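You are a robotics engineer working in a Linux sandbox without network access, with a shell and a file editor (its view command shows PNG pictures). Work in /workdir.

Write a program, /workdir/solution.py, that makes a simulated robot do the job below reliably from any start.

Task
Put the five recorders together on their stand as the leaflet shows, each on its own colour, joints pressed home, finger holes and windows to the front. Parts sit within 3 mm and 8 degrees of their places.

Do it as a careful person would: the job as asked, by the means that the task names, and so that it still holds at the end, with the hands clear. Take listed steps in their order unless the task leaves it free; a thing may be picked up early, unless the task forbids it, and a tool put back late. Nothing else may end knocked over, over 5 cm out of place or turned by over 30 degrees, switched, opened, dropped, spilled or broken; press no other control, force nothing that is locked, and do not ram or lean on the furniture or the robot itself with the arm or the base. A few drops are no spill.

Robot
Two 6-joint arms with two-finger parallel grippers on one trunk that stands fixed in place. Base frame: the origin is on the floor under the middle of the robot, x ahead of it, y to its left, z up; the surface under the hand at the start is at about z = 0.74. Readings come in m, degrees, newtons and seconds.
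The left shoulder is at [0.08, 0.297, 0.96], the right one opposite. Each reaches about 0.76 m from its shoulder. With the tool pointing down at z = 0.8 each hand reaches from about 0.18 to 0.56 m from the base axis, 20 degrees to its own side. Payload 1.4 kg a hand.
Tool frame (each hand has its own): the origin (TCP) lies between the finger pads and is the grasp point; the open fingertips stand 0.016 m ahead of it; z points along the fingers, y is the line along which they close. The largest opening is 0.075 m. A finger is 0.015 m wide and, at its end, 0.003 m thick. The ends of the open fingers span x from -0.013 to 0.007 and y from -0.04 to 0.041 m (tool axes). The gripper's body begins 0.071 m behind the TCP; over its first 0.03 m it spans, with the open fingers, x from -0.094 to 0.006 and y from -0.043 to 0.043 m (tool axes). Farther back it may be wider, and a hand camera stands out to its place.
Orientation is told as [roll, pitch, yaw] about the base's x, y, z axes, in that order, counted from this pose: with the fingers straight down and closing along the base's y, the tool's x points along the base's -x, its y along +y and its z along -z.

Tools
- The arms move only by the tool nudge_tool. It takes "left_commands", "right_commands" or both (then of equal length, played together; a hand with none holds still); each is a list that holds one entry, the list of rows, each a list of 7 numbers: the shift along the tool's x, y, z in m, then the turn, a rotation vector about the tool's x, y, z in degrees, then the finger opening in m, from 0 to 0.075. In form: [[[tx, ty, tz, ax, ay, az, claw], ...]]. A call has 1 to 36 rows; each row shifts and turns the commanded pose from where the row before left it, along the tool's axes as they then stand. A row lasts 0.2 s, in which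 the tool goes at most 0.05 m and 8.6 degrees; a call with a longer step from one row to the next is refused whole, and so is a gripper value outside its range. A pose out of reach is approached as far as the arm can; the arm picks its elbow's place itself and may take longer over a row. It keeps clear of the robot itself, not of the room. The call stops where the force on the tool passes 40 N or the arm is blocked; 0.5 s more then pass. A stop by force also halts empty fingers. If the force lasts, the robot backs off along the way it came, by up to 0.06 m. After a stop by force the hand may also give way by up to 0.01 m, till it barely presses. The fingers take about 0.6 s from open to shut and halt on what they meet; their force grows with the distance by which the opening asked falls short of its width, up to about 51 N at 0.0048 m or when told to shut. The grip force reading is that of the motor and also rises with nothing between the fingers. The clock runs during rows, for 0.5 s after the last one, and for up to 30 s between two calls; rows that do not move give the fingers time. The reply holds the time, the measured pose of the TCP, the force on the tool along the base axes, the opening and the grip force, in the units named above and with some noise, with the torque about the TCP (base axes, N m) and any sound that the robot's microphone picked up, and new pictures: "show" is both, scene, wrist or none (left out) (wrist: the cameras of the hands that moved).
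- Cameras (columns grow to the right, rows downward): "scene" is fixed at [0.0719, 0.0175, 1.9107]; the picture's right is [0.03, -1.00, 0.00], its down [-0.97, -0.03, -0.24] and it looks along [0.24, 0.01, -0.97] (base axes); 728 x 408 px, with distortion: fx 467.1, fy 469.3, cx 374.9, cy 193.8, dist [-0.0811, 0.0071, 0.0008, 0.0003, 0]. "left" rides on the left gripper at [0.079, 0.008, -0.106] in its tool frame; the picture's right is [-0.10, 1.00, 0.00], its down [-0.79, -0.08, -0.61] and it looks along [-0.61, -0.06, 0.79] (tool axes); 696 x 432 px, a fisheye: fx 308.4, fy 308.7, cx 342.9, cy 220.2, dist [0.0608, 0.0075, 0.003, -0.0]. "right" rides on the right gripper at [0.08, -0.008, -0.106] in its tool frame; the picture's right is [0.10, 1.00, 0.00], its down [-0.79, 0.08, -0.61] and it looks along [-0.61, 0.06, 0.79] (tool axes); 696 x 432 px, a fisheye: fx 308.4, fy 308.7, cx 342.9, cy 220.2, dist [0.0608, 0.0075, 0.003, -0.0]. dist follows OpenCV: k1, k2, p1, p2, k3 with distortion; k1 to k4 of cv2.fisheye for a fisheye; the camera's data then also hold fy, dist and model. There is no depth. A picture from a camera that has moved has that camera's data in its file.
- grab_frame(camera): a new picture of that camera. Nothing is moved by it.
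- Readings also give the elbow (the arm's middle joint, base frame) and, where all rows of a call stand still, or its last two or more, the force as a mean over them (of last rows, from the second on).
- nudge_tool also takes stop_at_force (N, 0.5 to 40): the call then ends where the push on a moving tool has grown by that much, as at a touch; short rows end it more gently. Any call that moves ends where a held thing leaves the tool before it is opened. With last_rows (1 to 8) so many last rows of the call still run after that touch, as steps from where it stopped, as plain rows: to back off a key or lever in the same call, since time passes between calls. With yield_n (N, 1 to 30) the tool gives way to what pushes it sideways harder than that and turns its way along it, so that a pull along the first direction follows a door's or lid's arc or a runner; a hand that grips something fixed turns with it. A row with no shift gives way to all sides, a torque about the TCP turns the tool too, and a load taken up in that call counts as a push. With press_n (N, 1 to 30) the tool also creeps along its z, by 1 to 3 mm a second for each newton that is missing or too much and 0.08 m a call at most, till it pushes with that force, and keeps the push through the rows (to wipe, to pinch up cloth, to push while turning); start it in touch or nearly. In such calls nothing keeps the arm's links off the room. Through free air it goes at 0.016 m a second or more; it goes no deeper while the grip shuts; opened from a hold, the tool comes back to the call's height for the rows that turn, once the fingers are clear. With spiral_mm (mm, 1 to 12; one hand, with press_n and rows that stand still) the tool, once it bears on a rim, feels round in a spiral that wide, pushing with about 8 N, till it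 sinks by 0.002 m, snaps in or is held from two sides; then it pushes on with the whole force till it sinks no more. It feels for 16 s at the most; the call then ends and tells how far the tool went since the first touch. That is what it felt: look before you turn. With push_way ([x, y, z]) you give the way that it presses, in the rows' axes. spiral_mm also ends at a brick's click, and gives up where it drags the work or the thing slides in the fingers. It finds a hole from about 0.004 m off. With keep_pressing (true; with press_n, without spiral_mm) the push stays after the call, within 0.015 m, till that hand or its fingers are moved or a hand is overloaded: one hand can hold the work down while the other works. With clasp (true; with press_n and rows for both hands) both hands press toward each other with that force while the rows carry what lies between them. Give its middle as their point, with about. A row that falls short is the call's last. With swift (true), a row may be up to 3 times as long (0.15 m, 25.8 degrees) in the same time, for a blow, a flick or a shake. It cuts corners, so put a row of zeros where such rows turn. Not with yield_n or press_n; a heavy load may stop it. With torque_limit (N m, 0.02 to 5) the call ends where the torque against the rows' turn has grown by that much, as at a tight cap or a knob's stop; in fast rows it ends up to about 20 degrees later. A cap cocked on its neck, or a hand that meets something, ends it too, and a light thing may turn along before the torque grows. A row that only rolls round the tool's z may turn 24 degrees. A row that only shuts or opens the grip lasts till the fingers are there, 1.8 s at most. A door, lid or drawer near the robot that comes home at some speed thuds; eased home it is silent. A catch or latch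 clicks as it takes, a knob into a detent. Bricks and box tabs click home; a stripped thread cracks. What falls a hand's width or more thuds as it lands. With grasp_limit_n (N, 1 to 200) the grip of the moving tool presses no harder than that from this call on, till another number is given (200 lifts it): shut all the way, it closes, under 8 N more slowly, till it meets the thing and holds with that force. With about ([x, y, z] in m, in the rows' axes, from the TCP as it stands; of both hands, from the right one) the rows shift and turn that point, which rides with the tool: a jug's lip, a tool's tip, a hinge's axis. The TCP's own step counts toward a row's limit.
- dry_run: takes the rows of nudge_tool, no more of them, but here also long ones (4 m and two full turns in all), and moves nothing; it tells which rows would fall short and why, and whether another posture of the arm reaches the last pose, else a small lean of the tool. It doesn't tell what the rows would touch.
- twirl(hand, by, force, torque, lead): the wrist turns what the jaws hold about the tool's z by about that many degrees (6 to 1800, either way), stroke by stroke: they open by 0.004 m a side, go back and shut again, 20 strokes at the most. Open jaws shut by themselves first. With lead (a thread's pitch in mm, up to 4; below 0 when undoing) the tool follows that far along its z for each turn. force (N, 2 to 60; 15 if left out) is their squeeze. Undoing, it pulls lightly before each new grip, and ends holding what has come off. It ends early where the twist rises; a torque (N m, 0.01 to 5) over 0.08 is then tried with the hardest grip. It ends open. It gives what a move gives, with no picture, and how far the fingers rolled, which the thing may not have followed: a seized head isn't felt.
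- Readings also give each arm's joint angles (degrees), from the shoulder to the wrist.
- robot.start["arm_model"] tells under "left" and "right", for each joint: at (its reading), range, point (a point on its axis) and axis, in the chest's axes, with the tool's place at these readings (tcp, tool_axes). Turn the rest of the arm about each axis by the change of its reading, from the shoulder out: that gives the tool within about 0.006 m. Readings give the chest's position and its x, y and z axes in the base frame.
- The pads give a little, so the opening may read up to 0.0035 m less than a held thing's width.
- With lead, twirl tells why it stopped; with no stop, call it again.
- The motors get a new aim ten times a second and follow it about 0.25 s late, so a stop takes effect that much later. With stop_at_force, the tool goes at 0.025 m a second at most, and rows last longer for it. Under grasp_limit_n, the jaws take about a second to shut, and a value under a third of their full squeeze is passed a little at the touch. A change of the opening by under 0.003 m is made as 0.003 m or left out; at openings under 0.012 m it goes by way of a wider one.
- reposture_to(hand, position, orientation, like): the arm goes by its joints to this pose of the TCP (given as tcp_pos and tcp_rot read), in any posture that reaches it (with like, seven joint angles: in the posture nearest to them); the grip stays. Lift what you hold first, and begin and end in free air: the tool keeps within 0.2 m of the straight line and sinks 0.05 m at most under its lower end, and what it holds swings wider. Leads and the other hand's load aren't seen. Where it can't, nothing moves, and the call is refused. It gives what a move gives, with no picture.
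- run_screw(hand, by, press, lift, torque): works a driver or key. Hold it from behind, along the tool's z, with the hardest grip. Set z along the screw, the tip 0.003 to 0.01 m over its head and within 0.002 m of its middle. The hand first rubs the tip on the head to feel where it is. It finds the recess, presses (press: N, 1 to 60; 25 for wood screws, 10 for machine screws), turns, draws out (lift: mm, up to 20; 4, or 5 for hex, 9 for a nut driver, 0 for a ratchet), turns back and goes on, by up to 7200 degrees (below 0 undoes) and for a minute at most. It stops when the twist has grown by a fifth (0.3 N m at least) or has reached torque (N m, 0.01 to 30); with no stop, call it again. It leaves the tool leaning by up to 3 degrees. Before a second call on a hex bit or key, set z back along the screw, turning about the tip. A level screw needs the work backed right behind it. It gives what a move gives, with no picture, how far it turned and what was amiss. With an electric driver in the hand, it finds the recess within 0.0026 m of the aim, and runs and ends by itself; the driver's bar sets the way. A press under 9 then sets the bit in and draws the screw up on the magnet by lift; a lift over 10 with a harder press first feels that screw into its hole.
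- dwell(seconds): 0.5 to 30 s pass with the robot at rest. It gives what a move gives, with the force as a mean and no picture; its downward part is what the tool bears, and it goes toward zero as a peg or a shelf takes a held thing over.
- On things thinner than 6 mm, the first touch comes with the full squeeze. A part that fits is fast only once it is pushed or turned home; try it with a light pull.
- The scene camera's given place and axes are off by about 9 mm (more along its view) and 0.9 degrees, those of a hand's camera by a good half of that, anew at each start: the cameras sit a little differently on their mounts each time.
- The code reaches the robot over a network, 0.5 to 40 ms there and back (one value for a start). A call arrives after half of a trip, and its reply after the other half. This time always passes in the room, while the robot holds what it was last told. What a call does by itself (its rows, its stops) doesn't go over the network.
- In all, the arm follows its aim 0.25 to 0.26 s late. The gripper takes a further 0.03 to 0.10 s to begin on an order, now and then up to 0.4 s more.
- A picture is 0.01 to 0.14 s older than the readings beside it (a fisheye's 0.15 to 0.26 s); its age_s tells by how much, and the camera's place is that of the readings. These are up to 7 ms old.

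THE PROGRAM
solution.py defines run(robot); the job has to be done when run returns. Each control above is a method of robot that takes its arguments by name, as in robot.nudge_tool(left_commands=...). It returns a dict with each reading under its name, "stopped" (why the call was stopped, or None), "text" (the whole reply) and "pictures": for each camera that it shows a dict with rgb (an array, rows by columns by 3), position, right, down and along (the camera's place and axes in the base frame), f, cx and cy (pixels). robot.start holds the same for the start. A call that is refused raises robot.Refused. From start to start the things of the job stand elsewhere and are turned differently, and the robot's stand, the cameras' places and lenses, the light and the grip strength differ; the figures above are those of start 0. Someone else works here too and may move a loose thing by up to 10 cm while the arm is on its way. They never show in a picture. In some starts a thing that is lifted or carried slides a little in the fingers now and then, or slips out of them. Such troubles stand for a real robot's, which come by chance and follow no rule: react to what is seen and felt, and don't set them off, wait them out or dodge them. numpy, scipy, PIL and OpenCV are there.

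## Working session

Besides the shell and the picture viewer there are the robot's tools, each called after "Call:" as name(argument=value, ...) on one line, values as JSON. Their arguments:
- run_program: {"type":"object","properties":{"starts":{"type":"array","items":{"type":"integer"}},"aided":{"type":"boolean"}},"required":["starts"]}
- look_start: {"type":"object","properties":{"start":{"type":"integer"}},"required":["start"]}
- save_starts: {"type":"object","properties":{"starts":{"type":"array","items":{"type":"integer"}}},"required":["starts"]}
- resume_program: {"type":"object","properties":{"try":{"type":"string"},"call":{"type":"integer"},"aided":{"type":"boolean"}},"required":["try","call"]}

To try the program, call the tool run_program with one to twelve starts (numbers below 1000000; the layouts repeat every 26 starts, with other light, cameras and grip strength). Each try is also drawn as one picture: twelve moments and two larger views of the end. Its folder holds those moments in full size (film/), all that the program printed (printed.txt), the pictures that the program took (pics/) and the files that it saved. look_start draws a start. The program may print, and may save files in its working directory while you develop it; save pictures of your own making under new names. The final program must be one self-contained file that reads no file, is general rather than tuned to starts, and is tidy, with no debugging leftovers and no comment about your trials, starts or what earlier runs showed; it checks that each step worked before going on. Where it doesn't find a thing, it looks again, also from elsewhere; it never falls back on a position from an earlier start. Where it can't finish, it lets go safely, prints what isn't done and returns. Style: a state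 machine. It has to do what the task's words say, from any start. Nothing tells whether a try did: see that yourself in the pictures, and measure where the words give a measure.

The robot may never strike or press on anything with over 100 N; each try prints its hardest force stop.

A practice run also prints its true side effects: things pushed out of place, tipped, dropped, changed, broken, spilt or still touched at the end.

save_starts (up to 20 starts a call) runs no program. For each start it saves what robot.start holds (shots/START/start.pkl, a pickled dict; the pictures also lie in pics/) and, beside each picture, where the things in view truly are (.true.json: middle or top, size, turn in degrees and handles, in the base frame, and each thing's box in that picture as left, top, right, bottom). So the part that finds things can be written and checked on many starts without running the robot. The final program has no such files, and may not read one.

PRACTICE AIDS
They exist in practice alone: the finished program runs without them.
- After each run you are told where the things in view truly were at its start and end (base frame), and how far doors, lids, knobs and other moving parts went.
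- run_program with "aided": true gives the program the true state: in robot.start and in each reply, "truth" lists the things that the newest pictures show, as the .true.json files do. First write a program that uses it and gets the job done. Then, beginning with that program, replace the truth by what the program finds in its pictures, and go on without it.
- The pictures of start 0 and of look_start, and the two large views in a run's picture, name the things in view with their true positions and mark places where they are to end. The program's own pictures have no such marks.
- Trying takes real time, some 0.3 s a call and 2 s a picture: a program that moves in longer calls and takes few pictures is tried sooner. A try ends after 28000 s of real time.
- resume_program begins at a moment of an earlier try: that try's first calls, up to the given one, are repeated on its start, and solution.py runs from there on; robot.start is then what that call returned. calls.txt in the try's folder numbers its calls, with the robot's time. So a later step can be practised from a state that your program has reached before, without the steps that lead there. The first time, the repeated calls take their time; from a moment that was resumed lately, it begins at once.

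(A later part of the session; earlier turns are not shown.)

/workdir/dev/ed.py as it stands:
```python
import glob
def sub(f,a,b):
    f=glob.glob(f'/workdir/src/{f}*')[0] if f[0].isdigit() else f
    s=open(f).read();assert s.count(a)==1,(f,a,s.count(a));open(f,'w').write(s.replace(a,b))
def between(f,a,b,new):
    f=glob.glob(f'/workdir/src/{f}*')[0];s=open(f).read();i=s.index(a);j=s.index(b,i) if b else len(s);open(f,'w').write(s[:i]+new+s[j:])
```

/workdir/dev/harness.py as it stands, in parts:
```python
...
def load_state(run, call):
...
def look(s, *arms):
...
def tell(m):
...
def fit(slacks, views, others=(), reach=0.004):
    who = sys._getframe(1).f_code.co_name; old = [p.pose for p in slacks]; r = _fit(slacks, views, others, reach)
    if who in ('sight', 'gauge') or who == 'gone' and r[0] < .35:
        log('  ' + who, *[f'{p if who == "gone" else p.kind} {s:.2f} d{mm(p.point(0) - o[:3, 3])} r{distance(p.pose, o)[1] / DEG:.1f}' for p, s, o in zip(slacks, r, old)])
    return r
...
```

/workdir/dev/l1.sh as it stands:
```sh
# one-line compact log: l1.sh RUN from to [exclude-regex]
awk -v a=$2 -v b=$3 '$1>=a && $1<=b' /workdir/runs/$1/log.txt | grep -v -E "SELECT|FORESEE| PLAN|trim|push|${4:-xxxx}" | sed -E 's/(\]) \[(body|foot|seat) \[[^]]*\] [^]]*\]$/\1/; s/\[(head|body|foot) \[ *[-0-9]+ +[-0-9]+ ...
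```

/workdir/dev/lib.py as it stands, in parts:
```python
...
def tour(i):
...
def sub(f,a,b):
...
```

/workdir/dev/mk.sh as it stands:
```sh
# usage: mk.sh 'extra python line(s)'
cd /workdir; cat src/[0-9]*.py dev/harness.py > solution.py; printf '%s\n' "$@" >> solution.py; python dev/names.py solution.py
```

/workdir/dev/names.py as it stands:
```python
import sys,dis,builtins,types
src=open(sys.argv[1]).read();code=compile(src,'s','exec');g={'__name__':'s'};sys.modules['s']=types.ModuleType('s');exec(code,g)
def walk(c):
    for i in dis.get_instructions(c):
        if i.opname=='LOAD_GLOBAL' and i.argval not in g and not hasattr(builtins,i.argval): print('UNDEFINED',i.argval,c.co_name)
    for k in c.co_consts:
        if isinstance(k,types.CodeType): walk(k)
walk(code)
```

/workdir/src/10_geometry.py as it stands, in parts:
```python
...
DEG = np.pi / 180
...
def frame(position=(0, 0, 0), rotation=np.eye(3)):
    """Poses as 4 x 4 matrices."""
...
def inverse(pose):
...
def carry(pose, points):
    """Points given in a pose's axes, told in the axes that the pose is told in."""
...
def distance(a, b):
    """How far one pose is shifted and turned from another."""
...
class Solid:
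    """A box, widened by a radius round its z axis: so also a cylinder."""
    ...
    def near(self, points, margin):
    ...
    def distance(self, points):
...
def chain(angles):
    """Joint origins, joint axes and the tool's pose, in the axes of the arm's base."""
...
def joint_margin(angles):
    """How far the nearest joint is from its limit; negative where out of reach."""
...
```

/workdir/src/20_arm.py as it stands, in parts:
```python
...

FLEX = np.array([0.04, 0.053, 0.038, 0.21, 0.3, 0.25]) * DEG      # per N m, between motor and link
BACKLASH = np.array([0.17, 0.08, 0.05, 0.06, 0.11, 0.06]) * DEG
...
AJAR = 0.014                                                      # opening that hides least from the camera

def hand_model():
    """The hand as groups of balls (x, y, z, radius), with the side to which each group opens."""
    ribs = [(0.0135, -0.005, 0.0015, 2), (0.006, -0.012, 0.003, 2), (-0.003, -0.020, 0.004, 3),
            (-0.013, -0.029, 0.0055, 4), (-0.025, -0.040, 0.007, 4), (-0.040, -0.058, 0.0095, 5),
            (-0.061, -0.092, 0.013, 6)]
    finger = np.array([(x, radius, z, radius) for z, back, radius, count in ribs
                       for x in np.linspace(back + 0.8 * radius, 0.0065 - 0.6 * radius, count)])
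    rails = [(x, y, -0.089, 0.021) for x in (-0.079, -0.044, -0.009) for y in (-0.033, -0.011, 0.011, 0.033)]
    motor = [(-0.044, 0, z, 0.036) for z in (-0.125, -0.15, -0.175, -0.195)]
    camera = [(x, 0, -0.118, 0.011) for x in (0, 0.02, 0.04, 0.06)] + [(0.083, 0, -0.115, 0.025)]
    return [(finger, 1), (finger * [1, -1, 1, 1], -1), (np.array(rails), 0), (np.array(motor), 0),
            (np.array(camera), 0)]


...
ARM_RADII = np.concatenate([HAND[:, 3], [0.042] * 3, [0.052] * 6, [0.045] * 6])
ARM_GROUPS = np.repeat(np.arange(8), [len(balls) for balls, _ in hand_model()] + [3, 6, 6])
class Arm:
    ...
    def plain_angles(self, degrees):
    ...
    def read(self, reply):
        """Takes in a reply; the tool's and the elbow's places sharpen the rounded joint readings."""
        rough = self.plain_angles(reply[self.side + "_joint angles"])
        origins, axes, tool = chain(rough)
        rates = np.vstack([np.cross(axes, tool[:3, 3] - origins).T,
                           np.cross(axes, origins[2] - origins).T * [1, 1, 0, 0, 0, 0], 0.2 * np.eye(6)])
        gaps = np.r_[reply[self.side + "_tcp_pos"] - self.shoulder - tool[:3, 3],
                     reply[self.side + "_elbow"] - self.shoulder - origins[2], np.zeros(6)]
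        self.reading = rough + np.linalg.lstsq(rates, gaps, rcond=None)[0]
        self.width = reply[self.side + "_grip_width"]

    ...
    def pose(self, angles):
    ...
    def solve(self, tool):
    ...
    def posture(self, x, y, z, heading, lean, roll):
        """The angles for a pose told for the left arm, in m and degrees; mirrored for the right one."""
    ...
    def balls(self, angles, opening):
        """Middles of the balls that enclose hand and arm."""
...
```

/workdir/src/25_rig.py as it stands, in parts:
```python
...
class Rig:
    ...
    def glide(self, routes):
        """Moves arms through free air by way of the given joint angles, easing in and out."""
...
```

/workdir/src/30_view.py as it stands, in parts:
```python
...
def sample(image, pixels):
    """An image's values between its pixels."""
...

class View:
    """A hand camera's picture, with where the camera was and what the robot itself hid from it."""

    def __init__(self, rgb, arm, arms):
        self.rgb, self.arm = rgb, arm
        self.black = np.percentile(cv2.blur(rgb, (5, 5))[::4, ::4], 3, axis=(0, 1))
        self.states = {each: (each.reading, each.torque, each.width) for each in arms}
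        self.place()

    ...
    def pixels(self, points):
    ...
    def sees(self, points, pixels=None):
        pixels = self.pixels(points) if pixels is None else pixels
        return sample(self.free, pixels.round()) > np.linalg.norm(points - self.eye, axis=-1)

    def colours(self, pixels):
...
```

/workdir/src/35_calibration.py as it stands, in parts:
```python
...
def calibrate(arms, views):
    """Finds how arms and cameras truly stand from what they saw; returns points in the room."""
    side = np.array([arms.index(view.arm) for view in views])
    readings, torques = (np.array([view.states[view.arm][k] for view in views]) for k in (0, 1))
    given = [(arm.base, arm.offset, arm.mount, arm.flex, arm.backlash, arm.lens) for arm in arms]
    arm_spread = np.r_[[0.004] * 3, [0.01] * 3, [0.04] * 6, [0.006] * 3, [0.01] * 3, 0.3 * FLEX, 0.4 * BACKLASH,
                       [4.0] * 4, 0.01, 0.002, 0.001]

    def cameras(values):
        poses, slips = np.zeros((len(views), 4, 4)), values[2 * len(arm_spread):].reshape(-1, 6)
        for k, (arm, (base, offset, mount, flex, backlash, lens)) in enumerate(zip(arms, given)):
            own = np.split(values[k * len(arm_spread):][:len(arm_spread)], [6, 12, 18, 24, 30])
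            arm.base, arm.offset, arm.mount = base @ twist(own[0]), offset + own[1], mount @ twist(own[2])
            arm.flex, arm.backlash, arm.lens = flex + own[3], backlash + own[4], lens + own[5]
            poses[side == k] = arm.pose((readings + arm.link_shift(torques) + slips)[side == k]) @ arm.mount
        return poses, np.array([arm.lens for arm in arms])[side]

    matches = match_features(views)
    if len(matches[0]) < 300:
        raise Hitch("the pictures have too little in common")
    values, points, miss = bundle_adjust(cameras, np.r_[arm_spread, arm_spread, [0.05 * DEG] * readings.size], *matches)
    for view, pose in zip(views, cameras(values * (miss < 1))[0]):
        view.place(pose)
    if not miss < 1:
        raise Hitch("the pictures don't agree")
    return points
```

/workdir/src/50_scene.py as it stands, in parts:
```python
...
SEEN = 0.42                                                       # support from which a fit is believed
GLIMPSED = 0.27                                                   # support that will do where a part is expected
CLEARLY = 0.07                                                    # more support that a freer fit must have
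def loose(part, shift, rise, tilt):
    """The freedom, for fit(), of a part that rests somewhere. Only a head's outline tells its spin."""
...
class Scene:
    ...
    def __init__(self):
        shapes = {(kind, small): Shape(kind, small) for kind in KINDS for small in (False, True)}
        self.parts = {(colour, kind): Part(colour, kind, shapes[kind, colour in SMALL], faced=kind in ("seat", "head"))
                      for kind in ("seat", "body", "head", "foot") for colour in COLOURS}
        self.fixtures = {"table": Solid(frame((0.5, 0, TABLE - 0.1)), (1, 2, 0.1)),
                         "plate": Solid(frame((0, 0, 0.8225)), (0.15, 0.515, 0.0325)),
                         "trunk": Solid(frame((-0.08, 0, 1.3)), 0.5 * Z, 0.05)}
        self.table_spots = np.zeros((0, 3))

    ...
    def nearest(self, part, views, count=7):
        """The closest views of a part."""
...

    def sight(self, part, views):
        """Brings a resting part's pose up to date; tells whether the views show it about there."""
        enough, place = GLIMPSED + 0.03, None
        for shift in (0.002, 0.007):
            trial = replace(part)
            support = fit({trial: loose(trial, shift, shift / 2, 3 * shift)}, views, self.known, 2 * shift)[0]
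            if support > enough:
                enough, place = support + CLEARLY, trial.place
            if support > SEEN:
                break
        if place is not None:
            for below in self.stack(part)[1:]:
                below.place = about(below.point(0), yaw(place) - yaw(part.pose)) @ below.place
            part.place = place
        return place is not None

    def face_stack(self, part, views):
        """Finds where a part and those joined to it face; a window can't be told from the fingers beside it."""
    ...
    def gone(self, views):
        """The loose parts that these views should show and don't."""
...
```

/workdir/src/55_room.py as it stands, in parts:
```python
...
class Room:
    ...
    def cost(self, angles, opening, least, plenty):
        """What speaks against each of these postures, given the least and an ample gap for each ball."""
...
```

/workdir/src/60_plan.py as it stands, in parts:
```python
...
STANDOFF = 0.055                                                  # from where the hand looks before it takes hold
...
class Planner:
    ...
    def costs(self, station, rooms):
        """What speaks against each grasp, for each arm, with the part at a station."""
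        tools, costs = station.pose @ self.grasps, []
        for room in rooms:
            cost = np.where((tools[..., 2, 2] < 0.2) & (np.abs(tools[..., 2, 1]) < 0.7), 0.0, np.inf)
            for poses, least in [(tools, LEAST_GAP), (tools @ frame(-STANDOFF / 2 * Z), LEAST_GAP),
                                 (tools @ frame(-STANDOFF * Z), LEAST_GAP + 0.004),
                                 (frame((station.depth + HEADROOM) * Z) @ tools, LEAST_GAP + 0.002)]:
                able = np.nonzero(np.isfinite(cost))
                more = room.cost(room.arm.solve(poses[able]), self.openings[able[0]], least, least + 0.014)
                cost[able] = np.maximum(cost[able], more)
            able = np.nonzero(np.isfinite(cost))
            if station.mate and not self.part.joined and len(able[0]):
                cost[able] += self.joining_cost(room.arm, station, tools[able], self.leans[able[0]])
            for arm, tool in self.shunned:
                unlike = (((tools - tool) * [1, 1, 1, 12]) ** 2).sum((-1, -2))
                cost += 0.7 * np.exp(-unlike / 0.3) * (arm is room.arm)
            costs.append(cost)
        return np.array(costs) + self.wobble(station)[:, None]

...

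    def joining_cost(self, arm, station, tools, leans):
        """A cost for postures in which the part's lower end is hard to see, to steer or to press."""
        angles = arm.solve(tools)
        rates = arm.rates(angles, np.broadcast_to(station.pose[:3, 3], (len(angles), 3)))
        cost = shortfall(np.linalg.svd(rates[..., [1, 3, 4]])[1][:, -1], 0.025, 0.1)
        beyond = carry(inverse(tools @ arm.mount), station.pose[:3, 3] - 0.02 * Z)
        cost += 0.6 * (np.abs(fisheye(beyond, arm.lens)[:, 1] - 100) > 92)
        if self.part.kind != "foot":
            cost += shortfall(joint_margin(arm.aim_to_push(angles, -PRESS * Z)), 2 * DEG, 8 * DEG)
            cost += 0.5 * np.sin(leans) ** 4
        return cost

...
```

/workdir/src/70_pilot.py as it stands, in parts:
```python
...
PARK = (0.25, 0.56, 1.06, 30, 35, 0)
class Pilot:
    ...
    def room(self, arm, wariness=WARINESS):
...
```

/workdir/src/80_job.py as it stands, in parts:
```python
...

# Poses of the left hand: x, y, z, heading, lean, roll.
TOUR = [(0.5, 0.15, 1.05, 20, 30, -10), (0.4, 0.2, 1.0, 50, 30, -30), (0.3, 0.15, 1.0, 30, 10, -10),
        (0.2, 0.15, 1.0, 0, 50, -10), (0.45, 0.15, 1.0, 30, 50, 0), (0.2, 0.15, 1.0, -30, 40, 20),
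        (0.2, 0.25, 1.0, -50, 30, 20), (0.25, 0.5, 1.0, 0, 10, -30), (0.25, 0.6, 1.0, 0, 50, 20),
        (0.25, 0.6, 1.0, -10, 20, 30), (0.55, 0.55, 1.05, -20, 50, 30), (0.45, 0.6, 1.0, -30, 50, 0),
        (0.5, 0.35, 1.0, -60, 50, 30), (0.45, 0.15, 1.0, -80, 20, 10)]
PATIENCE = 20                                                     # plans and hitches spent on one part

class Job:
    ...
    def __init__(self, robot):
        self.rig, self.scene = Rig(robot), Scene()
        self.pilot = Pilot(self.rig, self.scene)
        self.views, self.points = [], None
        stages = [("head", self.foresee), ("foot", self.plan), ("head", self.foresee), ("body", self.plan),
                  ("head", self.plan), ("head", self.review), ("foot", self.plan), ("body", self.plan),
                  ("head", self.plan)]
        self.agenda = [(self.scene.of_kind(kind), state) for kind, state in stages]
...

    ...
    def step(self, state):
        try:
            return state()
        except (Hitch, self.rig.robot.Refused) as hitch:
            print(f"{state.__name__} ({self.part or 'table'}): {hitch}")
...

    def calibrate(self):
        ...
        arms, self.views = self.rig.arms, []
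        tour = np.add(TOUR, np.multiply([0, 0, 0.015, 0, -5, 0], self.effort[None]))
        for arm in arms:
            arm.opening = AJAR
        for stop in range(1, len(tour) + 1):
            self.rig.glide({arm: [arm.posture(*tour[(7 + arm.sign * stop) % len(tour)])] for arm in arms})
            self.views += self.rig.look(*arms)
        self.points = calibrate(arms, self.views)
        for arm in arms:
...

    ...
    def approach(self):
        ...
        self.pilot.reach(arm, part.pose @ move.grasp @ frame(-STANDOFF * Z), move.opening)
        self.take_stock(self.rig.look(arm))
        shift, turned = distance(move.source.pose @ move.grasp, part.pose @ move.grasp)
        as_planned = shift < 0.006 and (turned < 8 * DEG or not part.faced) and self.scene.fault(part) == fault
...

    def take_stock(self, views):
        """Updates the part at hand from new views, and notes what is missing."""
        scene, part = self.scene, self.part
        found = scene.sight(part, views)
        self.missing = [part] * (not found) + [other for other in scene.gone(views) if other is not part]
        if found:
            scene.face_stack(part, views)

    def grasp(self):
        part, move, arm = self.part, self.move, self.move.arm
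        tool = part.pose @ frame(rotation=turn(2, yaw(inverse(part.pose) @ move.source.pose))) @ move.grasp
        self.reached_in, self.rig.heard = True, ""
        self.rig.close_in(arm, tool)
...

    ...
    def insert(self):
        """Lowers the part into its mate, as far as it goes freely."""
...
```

```bash
cd /workdir/dev && cp -r ../src src_bak3 && cat > e1.py <<'EOF'
from ed import *
between('80','# Poses of the left hand','PATIENCE =','''# Poses of the left hand to look from: x, y, z, heading, lean, roll. The right hand does the round the other way.
ROUND = [(0.25, 0.6, 1.0, 0, 50, 20), (0.25, 0.6, 1.0, -10, 20, 30), (0.55, 0.55, 1.05, -20, 50, 30),
         (0.45, 0.6, 1.0, -30, 50, 0), (0.5, 0.35, 1.0, -60, 50, 30), (0.45, 0.15, 1.0, -80, 20, 10),
         (0.5, 0.15, 1.05, 20, 30, -10), (0.4, 0.2, 1.0, 50, 30, -30), (0.3, 0.15, 1.0, 30, 10, -10),
         (0.2, 0.15, 1.0, 0, 50, -10), (0.45, 0.15, 1.0, 30, 50, 0), (0.2, 0.15, 1.0, -30, 40, 20),
         (0.2, 0.25, 1.0, -50, 30, 20)]
STRETCH = [(0.25, 0.5, 1.0, 0, 10, -30), (0.55, 0.15, 1.05, -50, 90, -80), (0.45, 0.25, 1.05, 0, 80, 30),
           (0.55, 0.25, 1.1, 20, 90, 60), (0.5, 0.1, 1.2, -70, 70, -60), (0.5, 0.3, 1.0, -60, 50, -100),
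           (0.5, 0.1, 1.05, -70, 80, -30), PARK]
''')
sub('80','''        tour = np.add(TOUR, np.multiply([0, 0, 0.015, 0, -5, 0], self.effort[None]))
        for arm in arms:
            arm.opening = AJAR
        for stop in range(1, len(tour) + 1):
            self.rig.glide({arm: [arm.posture(*tour[(7 + arm.sign * stop) % len(tour)])] for arm in arms})
''','''        change = np.multiply([0, 0, 0.015, 0, -5, 0], self.effort[None])
        for arm in arms:
            arm.opening = AJAR
        for stops in zip(ROUND + STRETCH, ROUND[::-1] + STRETCH):
            self.rig.glide({arm: [arm.posture(*stop + change)] for arm, stop in zip(arms, stops)})
''')
sub('35','''    arm_spread = np.r_[[0.004] * 3, [0.01] * 3, [0.04] * 6, [0.006] * 3, [0.01] * 3, 0.3 * FLEX, 0.4 * BACKLASH,
''','''    arm_spread = np.r_[[0.003] * 3, [0.01] * 3, MISREADING, [0.006] * 3, [0.01] * 3, 0.3 * FLEX, 0.4 * BACKLASH,
''')
sub('35','[0.05 * DEG] * readings.size','[0.08 * DEG] * readings.size')
sub('20','''FLEX = np''','''MISREADING = np.array([1.0, 0.45, 0.4, 3.0, 3.0, 3.0]) * DEG      # spread of the joints' zero errors
FLEX = np''')
between('20','        """Takes in a reply;','        self.reading = rough','''        """Takes in a reply; the tool's place sharpens the rounded joint readings."""
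        rough = self.plain_angles(reply[self.side + "_joint angles"])
        origins, axes, tool = chain(rough)
        rates = np.vstack([np.cross(axes, tool[:3, 3] - origins).T, 0.2 * np.eye(6)])
        gaps = np.r_[reply[self.side + "_tcp_pos"] - self.shoulder - tool[:3, 3], np.zeros(6)]
''')
EOF
python e1.py && cat > y1.py <<'EOF'
from lib import *
for run in ['031_start12','031_start16','031_start24','031_start7']:
  for st,eff in (('calibrate',0),('select',1),('select',2)):
    job=load_state(run,st)[2];arms=job.rig.arms
    change=np.multiply([0,0,.015,0,-5,0],eff)
    Q=np.array([[a.posture(*PARK) for a in arms]]+[[a.posture(*s+change) for a,s in zip(arms,stops)] for stops in zip(ROUND+STRETCH,ROUND[::-1]+STRETCH)])
    out=[]
    for A,B in zip(Q,Q[1:]):
        w=np.linspace(A,B,30);b=[a.balls(w[:,k],.014) for k,a in enumerate(arms)]
        gap=min((cdist(x,y)-ARM_RADII-ARM_RADII[:,None]).min() for x,y in zip(*b))
        allb=np.concatenate(b);m=allb[...,0]>.17
        out.append((gap,(allb[...,2]-ARM_RADII)[m].min(),(allb[...,0]+ARM_RADII).max(),min(joint_margin(B[k]-a.offset) for k,a in enumerate(arms))/DEG/1e3))
    o=np.array(out)*1e3
    print(run,eff,'gap',o[:,0].min().round(),o[:,0].argmin(),'low',o[:,1].min().round(),o[:,1].argmin(),o[-1,1].round(),'xmax',o[:,2].max().round(),'margin',o[:,3].min().round(1),o[:,3].argmin())
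EOF
python y1.py
```

```text
031_start12 0 gap 135.0 6 low 956.0 14 974.0 xmax 641.0 margin 10.4 3Traceback (most recent call last):
  File "/workdir/dev/y1.py", line 12, in <module>
    out.append((gap,(allb[...,2]-ARM_RADII)[m].min(),(allb[...,0]+ARM_RADII).max(),min(joint_margin(B[k]-a.offset) for k,a in enumerate(arms))/DEG/1e3))
                    ~~~~~~~~~~~~~~~~~~~~~~~~~~~~~~^^
    return umr_minimum(a, axis, None, out, keepdims, initial, where)
ValueError: zero-size array to reduction operation minimum which has no identity
```

```bash
cd /workdir/dev && cat > y2.py <<'EOF'
from lib import *
job=load_state('031_start12','calibrate')[2];a=job.rig.arms[0]
for ch in ([0,0,0,0,0,0],[0,0,.015,0,-5,0],[-.01,0,.01,0,0,0],[-.02,0,.02,0,0,0]):
    Q=np.array([a.posture(*np.add(s,ch)) for s in ROUND+STRETCH]);print(ch,(joint_margin(Q)/DEG).round())
EOF
python y2.py; sed -i 's/\[0,0,.015,0,-5,0\]/[-.01,0,.01,0,0,0]/' y1.py; python y1.py
```

```text
[0, 0, 0, 0, 0, 0] [34. 14. 27. 10. 15. 11. 11. 17. 12. 23. 43. 36. 17. 14. 37. 33. 46. 21. 27. 26. 29.]
[0, 0, 0.015, 0, -5, 0] [ 29.   8. -57.  -0.  16.   2. -57.  13.   7.  20.  34.  29.  12.   7.  38.  41.  46. -57.  20.  29.  20.]
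[-0.01, 0, 0.01, 0, 0, 0] [31. 11. 25.  8. 14.  9.  9. 16. 10. 17. 40. 32. 14. 11. 37. 34. 45. 21. 26. 26. 26.]
[-0.02, 0, 0.02, 0, 0, 0] [26.  8. 23.  5. 13.  8.  7. 13.  7. 11. 37. 28. 11.  9. 37. 34. 44. 20. 24. 26. 23.]
031_start12 0 gap 135.0 6 low 956.0 14 974.0 xmax 641.0 margin 10.4 3
031_start12 1 gap 135.0 6 low 966.0 14 984.0 xmax 633.0 margin 6.3 3
031_start12 2 gap 135.0 6 low 975.0 14 994.0 xmax 622.0 margin 3.5 3
031_start16 0 gap 135.0 6 low 956.0 14 974.0 xmax 641.0 margin 10.4 3
031_start16 1 gap nan 17 low 966.0 14 984.0 xmax nan margin -57.3 17
031_start16 2 gap nan 17 low 975.0 14 994.0 xmax nan margin -57.3 17
031_start24 0 gap 135.0 6 low 956.0 14 974.0 xmax 641.0 margin 10.4 3
031_start24 1 gap nan 17 low 966.0 14 984.0 xmax nan margin -57.3 17
031_start24 2 gap nan 17 low 975.0 14 994.0 xmax nan margin -57.3 17
031_start7 0 gap 135.0 6 low 956.0 14 974.0 xmax 641.0 margin 10.4 3
031_start7 1 gap 135.0 6 low 966.0 14 984.0 xmax 636.0 margin 8.8 17
031_start7 2 gap 135.0 6 low 975.0 14 994.0 xmax 627.0 margin 6.5 17
```

```bash
cd /workdir/dev && cat > e2.py <<'EOF'
from ed import *
sub('80','''        change = np.multiply([0, 0, 0.015, 0, -5, 0], self.effort[None])
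''','''        higher = np.eye(6)[1] * -2 * DEG * self.effort[None]
''')
sub('80','''        for stops in zip(ROUND + STRETCH, ROUND[::-1] + STRETCH):
            self.rig.glide({arm: [arm.posture(*stop + change)] for arm, stop in zip(arms, stops)})
''','''        for stops in zip(*self.tours):
            self.rig.glide({arm: [stop + higher] for arm, stop in zip(arms, stops)})
''')
sub('80','''        self.views, self.points = [], None
''','''        self.tours = [[arm.posture(*stop) for stop in ROUND[::arm.sign] + STRETCH] for arm in self.rig.arms]
        self.views, self.points = [], None
''')
EOF
python e2.py; sed -n 1,200p ../runs/031_start21/log.txt | grep -n "brown foot" | head -20; sh l1.sh 031_start21 60 140 | cut -c1-3000
```

```text
154:140 PLAN brown foot [foot [ 206 -361  773] y-96 t0] 
156:140 APPROACH brown foot [foot [ 206 -361  773] y-96 t0] 
159:142 GRASP brown foot [foot [ 206 -361  773] y-96 t0] 
161:146 PRINT grasp (brown foot): left hand out of reach, approached as far as the arm can: row 1 (row 1: the arm would meet the robot's body; short by 0.006 m and 0.0 degrees)
162:146 RECOVER brown foot [foot [ 206 -361  773] y-96 t0] 
163:146 RELEASE brown foot [foot [ 206 -361  773] y-96 t0] 
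164:148 CHECK brown foot [foot [ 206 -361  773] y-96 t0] 
167:149 SELECT brown foot [foot [ 206 -361  773] y-96 t0] 
168:149 PLAN brown foot [foot [ 206 -361  773] y-96 t0] 
170:149 APPROACH brown foot [foot [ 206 -361  773] y-96 t0] 
173:151 GRASP brown foot [foot [ 206 -361  773] y-96 t0] 
175:155 PRINT grasp (brown foot): left hand out of reach, approached as far as the arm can: row 1 (row 1: the arm would meet the robot's body; short by 0.007 m and 1.0 degrees)
176:155 RECOVER brown foot [foot [ 206 -361  773] y-96 t0] 
177:155 RELEASE brown foot [foot [ 206 -361  773] y-96 t0] 
178:157 CHECK brown foot [foot [ 206 -361  773] y-96 t0] 
181:158 SELECT brown foot [foot [ 206 -361  773] y-96 t0] 
182:158 PLAN brown foot [foot [ 206 -361  773] y-96 t0] 
184:158 APPROACH brown foot [foot [ 206 -361  773] y-96 t0] 
187:161 GRASP brown foot [foot [ 206 -361  773] y-96 t0] 
189:165 PRINT grasp (brown foot): right hand out of reach, approached as far as the arm can: row 1 (row 1: the arm would meet the robot's body; short by 0.004 m and 1.0 degrees)
61 gauge foot 0.33 d[-2.7 -3.2 0.6] r2.8; gauge foot 0.43 d[-2.9 -3 1.3] r1.1; gauge foot 0.43 d[-2.5 -2.5 1.4] r1.9; face foot guess +25 ->-81.6 [y-78 t1]; TRANSPORT [y-78 t1];62 ALIGN [y18 t1] ;64 gauge foot 0.47 d[0.6 0.6 -0.8] r1.4 seat 0.47 d[0.3 0.8 -1.1] r0.1; gauge foot 0.48 d[0.7 0.8 -1] r1.8 seat 0.48 d[0.4 0.9 -1.1] r0.1; gauge foot 0.48 d[-0.3 1.3 -0.9] r2.7 seat 0.48 d[0.4 0.9 -1.1] r0.1; face foot seen +2 ->16.8 [y18 t1]; plan L30/0.79! c0.1 0.1s; TRANSPORT [y18 t1];66 ALIGN [y1 t0] ;68 gauge foot 0.45 d[0.3 0.4 -0.7] r0.8 seat 0.51 d[0.1 0.1 -0.2] r0.3; gauge foot 0.48 d[0.4 0.5 -0.8] r1.3 seat 0.51 d[0.2 0.2 -0.3] r0.3; gauge foot 0.47 d[-0.6 1.5 -0.8] r2.5 seat 0.52 d[0.2 0.2 -0.3] r0.3; face foot seen -1 ->-1.7 [y0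 t0];72 gauge foot 0.44 d[0.1 -0 0.1] r0.0 seat 0.38 d[-0.1 0.2 -0.2] r0.2; gauge foot 0.45 d[0 -0.1 0.1] r0.1 seat 0.38 d[-0.1 0.2 -0.1] r0.2; gauge foot 0.45 d[-1.1 1 0.1] r2.3 seat 0.38 d[-0.1 0.2 -0.1] r0.2; face foot seen -0 ->-0.6 [y2 t1]; INSERT [y2 t1];75 RELEASE [y1 t0] ;77 CHECK [y1 t0] ;78 sight foot 0.55 d[-1.1 -0.6 0.9] r0.1; face foot kept +0 ->-0.9 [y1 t0]; INSPECT [y1 t0];81 sight foot 0.54 d[-0.9 -0.2 0.4] r0.1; face foot seen +1 ->0.3 [y1 t0]; plan L60/0.85! c0.3 0.1s; APPROACH;83 sight foot 0.51 d[-0.1 1.9 0.9] r0.1; face foot guess +35 ->-14.7 [y-53 t0]; GRASP [y-53 t0];85 reply [('left hand out of reach, approached as far as the arm can', "row 1 (row 1: the arm would meet the robot's body; short by 0.005 m and 0.0 degrees)")];87 PRINT grasp (cream foot): left hand out of reach, approached as far as the arm can: row 1 (row 1: the arm would meet the robot's body; short by 0.005 m and 0.0 degrees); RECOVER [y-53 t0]; RELEASE [y-53 t0];89 CHECK [y-53 t0] ;90 sight foot 0.49 d[0.7 1.1 0.5] r0.3; face foot guess -14 ->-28.9 [y-53 t0]; INSPECT [y-53 t0];93 sight foot 0.19 d[-1.2 -1 0] r0.1; sight foot 0.19 d[-1 -2.4 -0.7] r0.2; gone cream foot 0.19 d[-1.2 -1 0] r0.1; LOCATE [y-53 t0];103 sight foot 0.48 d[-1.3 -2.5 -1.3] r0.2; face foot guess -4 ->-33.3 [y-53 t0]; plan L0/0.85! c0.6 0.1s; APPROACH [y-53 t0];105 sight foot 0.30 d[0.5 -0.4 0.4] r0.0; sight foot 0.32 d[0.2 -0.4 1.7] r0.4; gone cream head 0.34 d[-0.1 0.4 -0.2] r0.2; gone cream foot 0.31 d[-0 0 0.3] r0.1; face foot guess +15 ->-18.8 [y-53 t0]; GRASP [y-53 t0];108 width 25.8; LIFT [y-53 t0];110 gauge foot 0.22 d[-0.5 -0.1 0.7] r0.8; gauge foot 0.24 d[-2.1 -0.4 1.8] r0.8; gauge foot 0.23 d[-1.8 -0.5 1.8] r1.0; PRINT lift (cream foot): it isn't seen in the fingers as it should be; RECOVER [y-53 t0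]; plan L-0/0.83! c1.2 0.1s; TRANSPORT [y-53 t0];111 ALIGN [y-35 t1] ;113 gauge foot 0.43 d[-0.5 -1.1 -0.6] r1.8 seat 0.53 d[-0.2 -0.4 -0.2] r0.1; gauge foot 0.45 d[-0.4 -1 -0.5] r2.0 seat 0.53 d[-0.2 -0.3 -0.2] r0.1; gauge foot 0.45 d[-0.4 -1.1 -0.5] r2.1 seat 0.53 d[-0.2 -0.3 -0.2] r0.1; face foot guess -28 ->-28.8 [y-35 t1];118 gauge foot 0.45 d[-0.5 0.1 0.3] r0.1 seat 0.39 d[0.4 0.2 -0.1] r0.2; gauge foot 0.46 d[-0.5 0.1 0.3] r0.2 seat 0.39 d[0.4 0.2
```

```bash
cd /workdir/dev && cat > e3.py <<'EOF'
from ed import *
sub('30','''class View:''','''def over_plate(eye, points):
    """Whether the lines from an eye to points on the table pass clear of the robot's base plate."""
    share = (PLATE.half[0] - eye[..., :1]) / np.maximum((points - eye)[..., :1], 1e-6)
    return (share[..., 0] < 0) | ~PLATE.near(np.maximum(eye + share * (points - eye), [0, -9, PLATE.pose[2, 3]]), 0.003)


class View:''')
sub('30','''        return sample(self.free, pixels.round()) > np.linalg.norm(points - self.eye, axis=-1)
''','''        clear = sample(self.free, pixels.round()) > np.linalg.norm(points - self.eye, axis=-1)
        return clear if self.eye[0] > PLATE.half[0] else clear & over_plate(self.eye, points)
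''')
sub('20','''

def hand_model''','''WIDEST = 0.075
PLATE = Solid(frame((0, 0, 0.8225)), (0.15, 0.515, 0.0325))       # on which the arms stand


def hand_model''')
sub('50','''"plate": Solid(frame((0, 0, 0.8225)), (0.15, 0.515, 0.0325)),
                         "trunk"''','''"plate": PLATE, "trunk"''')
sub('60','''            if station.mate and not self.part.joined and len(able[0]):
                cost[able] += self.joining_cost(room.arm, station, tools[able], self.leans[able[0]])
''','''            if len(able[0]) and PLATE.distance(station.pose[:3, 3]) < 0.25:
                cost[able] += self.plate_cost(room.arm, station, tools[able])
            if len(able[0]) and station.mate and not self.part.joined:
                cost[able] += self.joining_cost(room.arm, station, tools[able], self.leans[able[0]])
''')
sub('60','''    def joining_cost(''','''    def plate_cost(self, arm, station, tools):
        """A cost for poses in which the base plate hides the part, or from which the robot holds back.

        It reckons with open fingers, at the place that its motors tell.
        """
        eyes = carry(tools @ frame(-STANDOFF * Z), arm.mount[:3, 3])
        balls = carry(frame(arm.shoulder) @ inverse(arm.base), arm.balls(arm.solve(tools) - arm.offset, WIDEST))
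        gaps = (PLATE.distance(balls) - ARM_RADII - 0.008 * (ARM_GROUPS < 2)).min(-1)
        hidden = ~over_plate(eyes, carry(station.pose, 0.3 * self.part.shape.length * Z))
        return np.maximum(1 - gaps / 0.012, 0) ** 2 + 1.5 * hidden

    def joining_cost(''')
sub('50','''                trial = replace(part)
                if clear and fit({trial: loose(trial, 0.002, 0.001, 0.01)}, clear, self.known)[0] < GLIMPSED:
                    yield part
''','''                if clear and self.glimpse(part, clear, GLIMPSED) is None:
                    yield part
''')
between('50','    def sight(','        if place is not None:\n            for below','''    def glimpse(self, part, views, enough):
        """The pose in which some views show a resting part about where it should be, or None."""
        place = None
        for shift in (0.002, 0.007):
            trial = replace(part)
            support = fit({trial: loose(trial, shift, shift / 2, 3 * shift)}, views, self.known, 2 * shift)[0]
            if support > enough:
                enough, place = support + CLEARLY, trial.place
            if support > SEEN:
                break
        return place

    def sight(self, part, views):
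        """Brings a resting part's pose up to date; tells whether the views show it about there."""
        place = self.glimpse(part, views, GLIMPSED + 0.03)
''')
sub('harness.py',"""who = sys._getframe(1).f_code.co_name; old""","""who = sys._getframe(1).f_code.co_name; who = sys._getframe(2).f_code.co_name if who == 'glimpse' else who; old""")
EOF
python e3.py; sed -n 1,16p ../src/20_arm.py; time python mock.py -v 21 121 221
```

```text
# ---------------------------------------------------------------------- arms

MISREADING = np.array([1.0, 0.45, 0.4, 3.0, 3.0, 3.0]) * DEG      # spread of the joints' zero errors
FLEX = np.array([0.04, 0.053, 0.038, 0.21, 0.3, 0.25]) * DEG      # per N m, between motor and link
BACKLASH = np.array([0.17, 0.08, 0.05, 0.06, 0.11, 0.06]) * DEG
FRICTION = np.array([0.45, 0.65, 1.05, 1.05, 0.9, 0.9]) * DEG     # lead at which a joint slides
FRICTION_BY_LOAD = np.array([0, 0.1, 0, 0.2, 0, 0]) * DEG         # per N m
ROW_SHIFT, ROW_TURN, ROWS = 0.045, 8 * DEG, 36
HOVER = 0.007                                                     # height from which a part is lined up
AJAR = 0.014                                                      # opening that hides least from the camera
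WIDEST = 0.075
PLATE = Solid(frame((0, 0, 0.8225)), (0.15, 0.515, 0.0325))       # on which the arms stand


21 moves 23 calls 313 t25 brh:R-45/0.56tR40/0.55! ref:L30/0.85! crf:L0/0.85! brf:R-15/0.85! blf:L30/0.85! grf:R30/0.85! reb:R40/0.80! crb:R40/0.66! brb:R30/0.80! blb:R30/0.66! grb:R30/0.80! reh:L65/0.74tL30/0.38! crh:L-100/0.72lL55/0.39tL30/0.55! blh:L90/0.27lL90/0.38lL60/0.54tL45/0.72! grh:L-50/0.58tL50/0.72!
121 moves 22 calls 301 t22 brh:R-45/0.57tR40/0.55! ref:L30/0.85! crf:L0/0.85! brf:L60/0.85! blf:L30/0.85! grf:R30/0.85! reb:R40/0.80! crb:R40/0.66! brb:R30/0.80! blb:R30/0.66! grb:R30/0.80! reh:R-45/0.59tL30/0.38! crh:L-100/0.72lL55/0.39tL30/0.55! blh:L90/0.27lL55/0.39tL45/0.55! grh:L-50/0.59tL55/0.55!
221 moves 22 calls 304 t22 crh:L-90/0.27lL55/0.73tL30/0.55! brh:R-45/0.57tR35/0.55! ref:L30/0.85! crf:L0/0.85! brf:R0/0.85! blf:L30/0.85! grf:R30/0.85! reb:R40/0.80! crb:R35/0.66! brb:R30/0.80! blb:R30/0.66! grb:R30/0.80! reh:R-45/0.59tL30/0.38! blh:L90/0.27lL55/0.39tL45/0.55! grh:L-50/0.59tL55/0.55!
real	1m8.958s
user	1m7.769s
sys	0m0.825s
```

```bash
cd /workdir/dev && cat > e4.py <<'EOF'
from ed import *
between('30','    share = (PLATE.half','class View','''    front, side, top = PLATE.pose[:3, 3] + PLATE.half
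    share = (front - eye[..., :1]) / np.maximum((points - eye)[..., :1], 1e-6)
    _, y, z = np.moveaxis(eye + share * (points - eye), -1, 0)
    return (share[..., 0] < 0) | (np.abs(y) > side) | (z > top + 0.003)


''')
sub('80','''        self.take_stock(self.rig.look(arm))
        shift, turned''','''        if not self.take_stock(self.rig.look(arm)):
            self.shunned[part].append((arm, part.pose @ move.grasp))
            return self.select
        shift, turned''')
between('80','    def take_stock','    def grasp(','''    def take_stock(self, views):
        """Updates the part at hand from new views, and notes what is missing; tells whether the part is seen."""
        scene, part = self.scene, self.part
        found = scene.sight(part, views)
        self.missing = [other for other in scene.gone(views) if other is not part]
        if found:
            scene.face_stack(part, views)
        elif scene.nearest(part, views):
            self.missing.insert(0, part)
        return found

''')
sub('80','except (Hitch, self.rig.robot.Refused) as hitch','except (Hitch, ValueError, self.rig.robot.Refused) as hitch')
EOF
python e4.py; cat smoke0.py; python smoke0.py 2>&1 | tail -5; cd ..; sh dev/mk.sh "STOP=lambda job,s: SPY[0].n>1100"
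```

```text
from data import *
class Fake: pass
arms,views,P=caltour(0);f=Fake();f.start=start(0);job=Job(f);job.rig.robot=None;job.rig.arms=arms;job.views=views;job.points=P
for v in views: v.black=np.zeros(3)
for a in arms: balance_colours(a,views)
b=dumps(job);job=loads(b);t=time.time();job.survey();print(len(b),len(dumps(job)),time.time()-t,[str(p) for p in job.missing],[(str(p),p.faced,p.sure,p.pose[2,:2].round(2)) for p in job.scene.of_kind('head')])
p=job.part=job.scene.parts['blue','head'];v=job.scene.nearest(p,views,2);job.take_stock(v);print(job.missing)
p.holder=v[0].arm;p.place=inverse(v[0].tools[p.holder])@p.place;job.scene.gauge(p,v[:1]);print('ok')
27459 32753 30.45860457420349 [] [('red head', False, False, array([-1. , -0.2])), ('cream head', True, False, array([-0.,  1.])), ('brown head', True, False, array([0., 1.])), ('blue head', True, False, array([0.1, 1. ])), ('green head', True, False, array([-0.,  1.]))]
[]
ok
```

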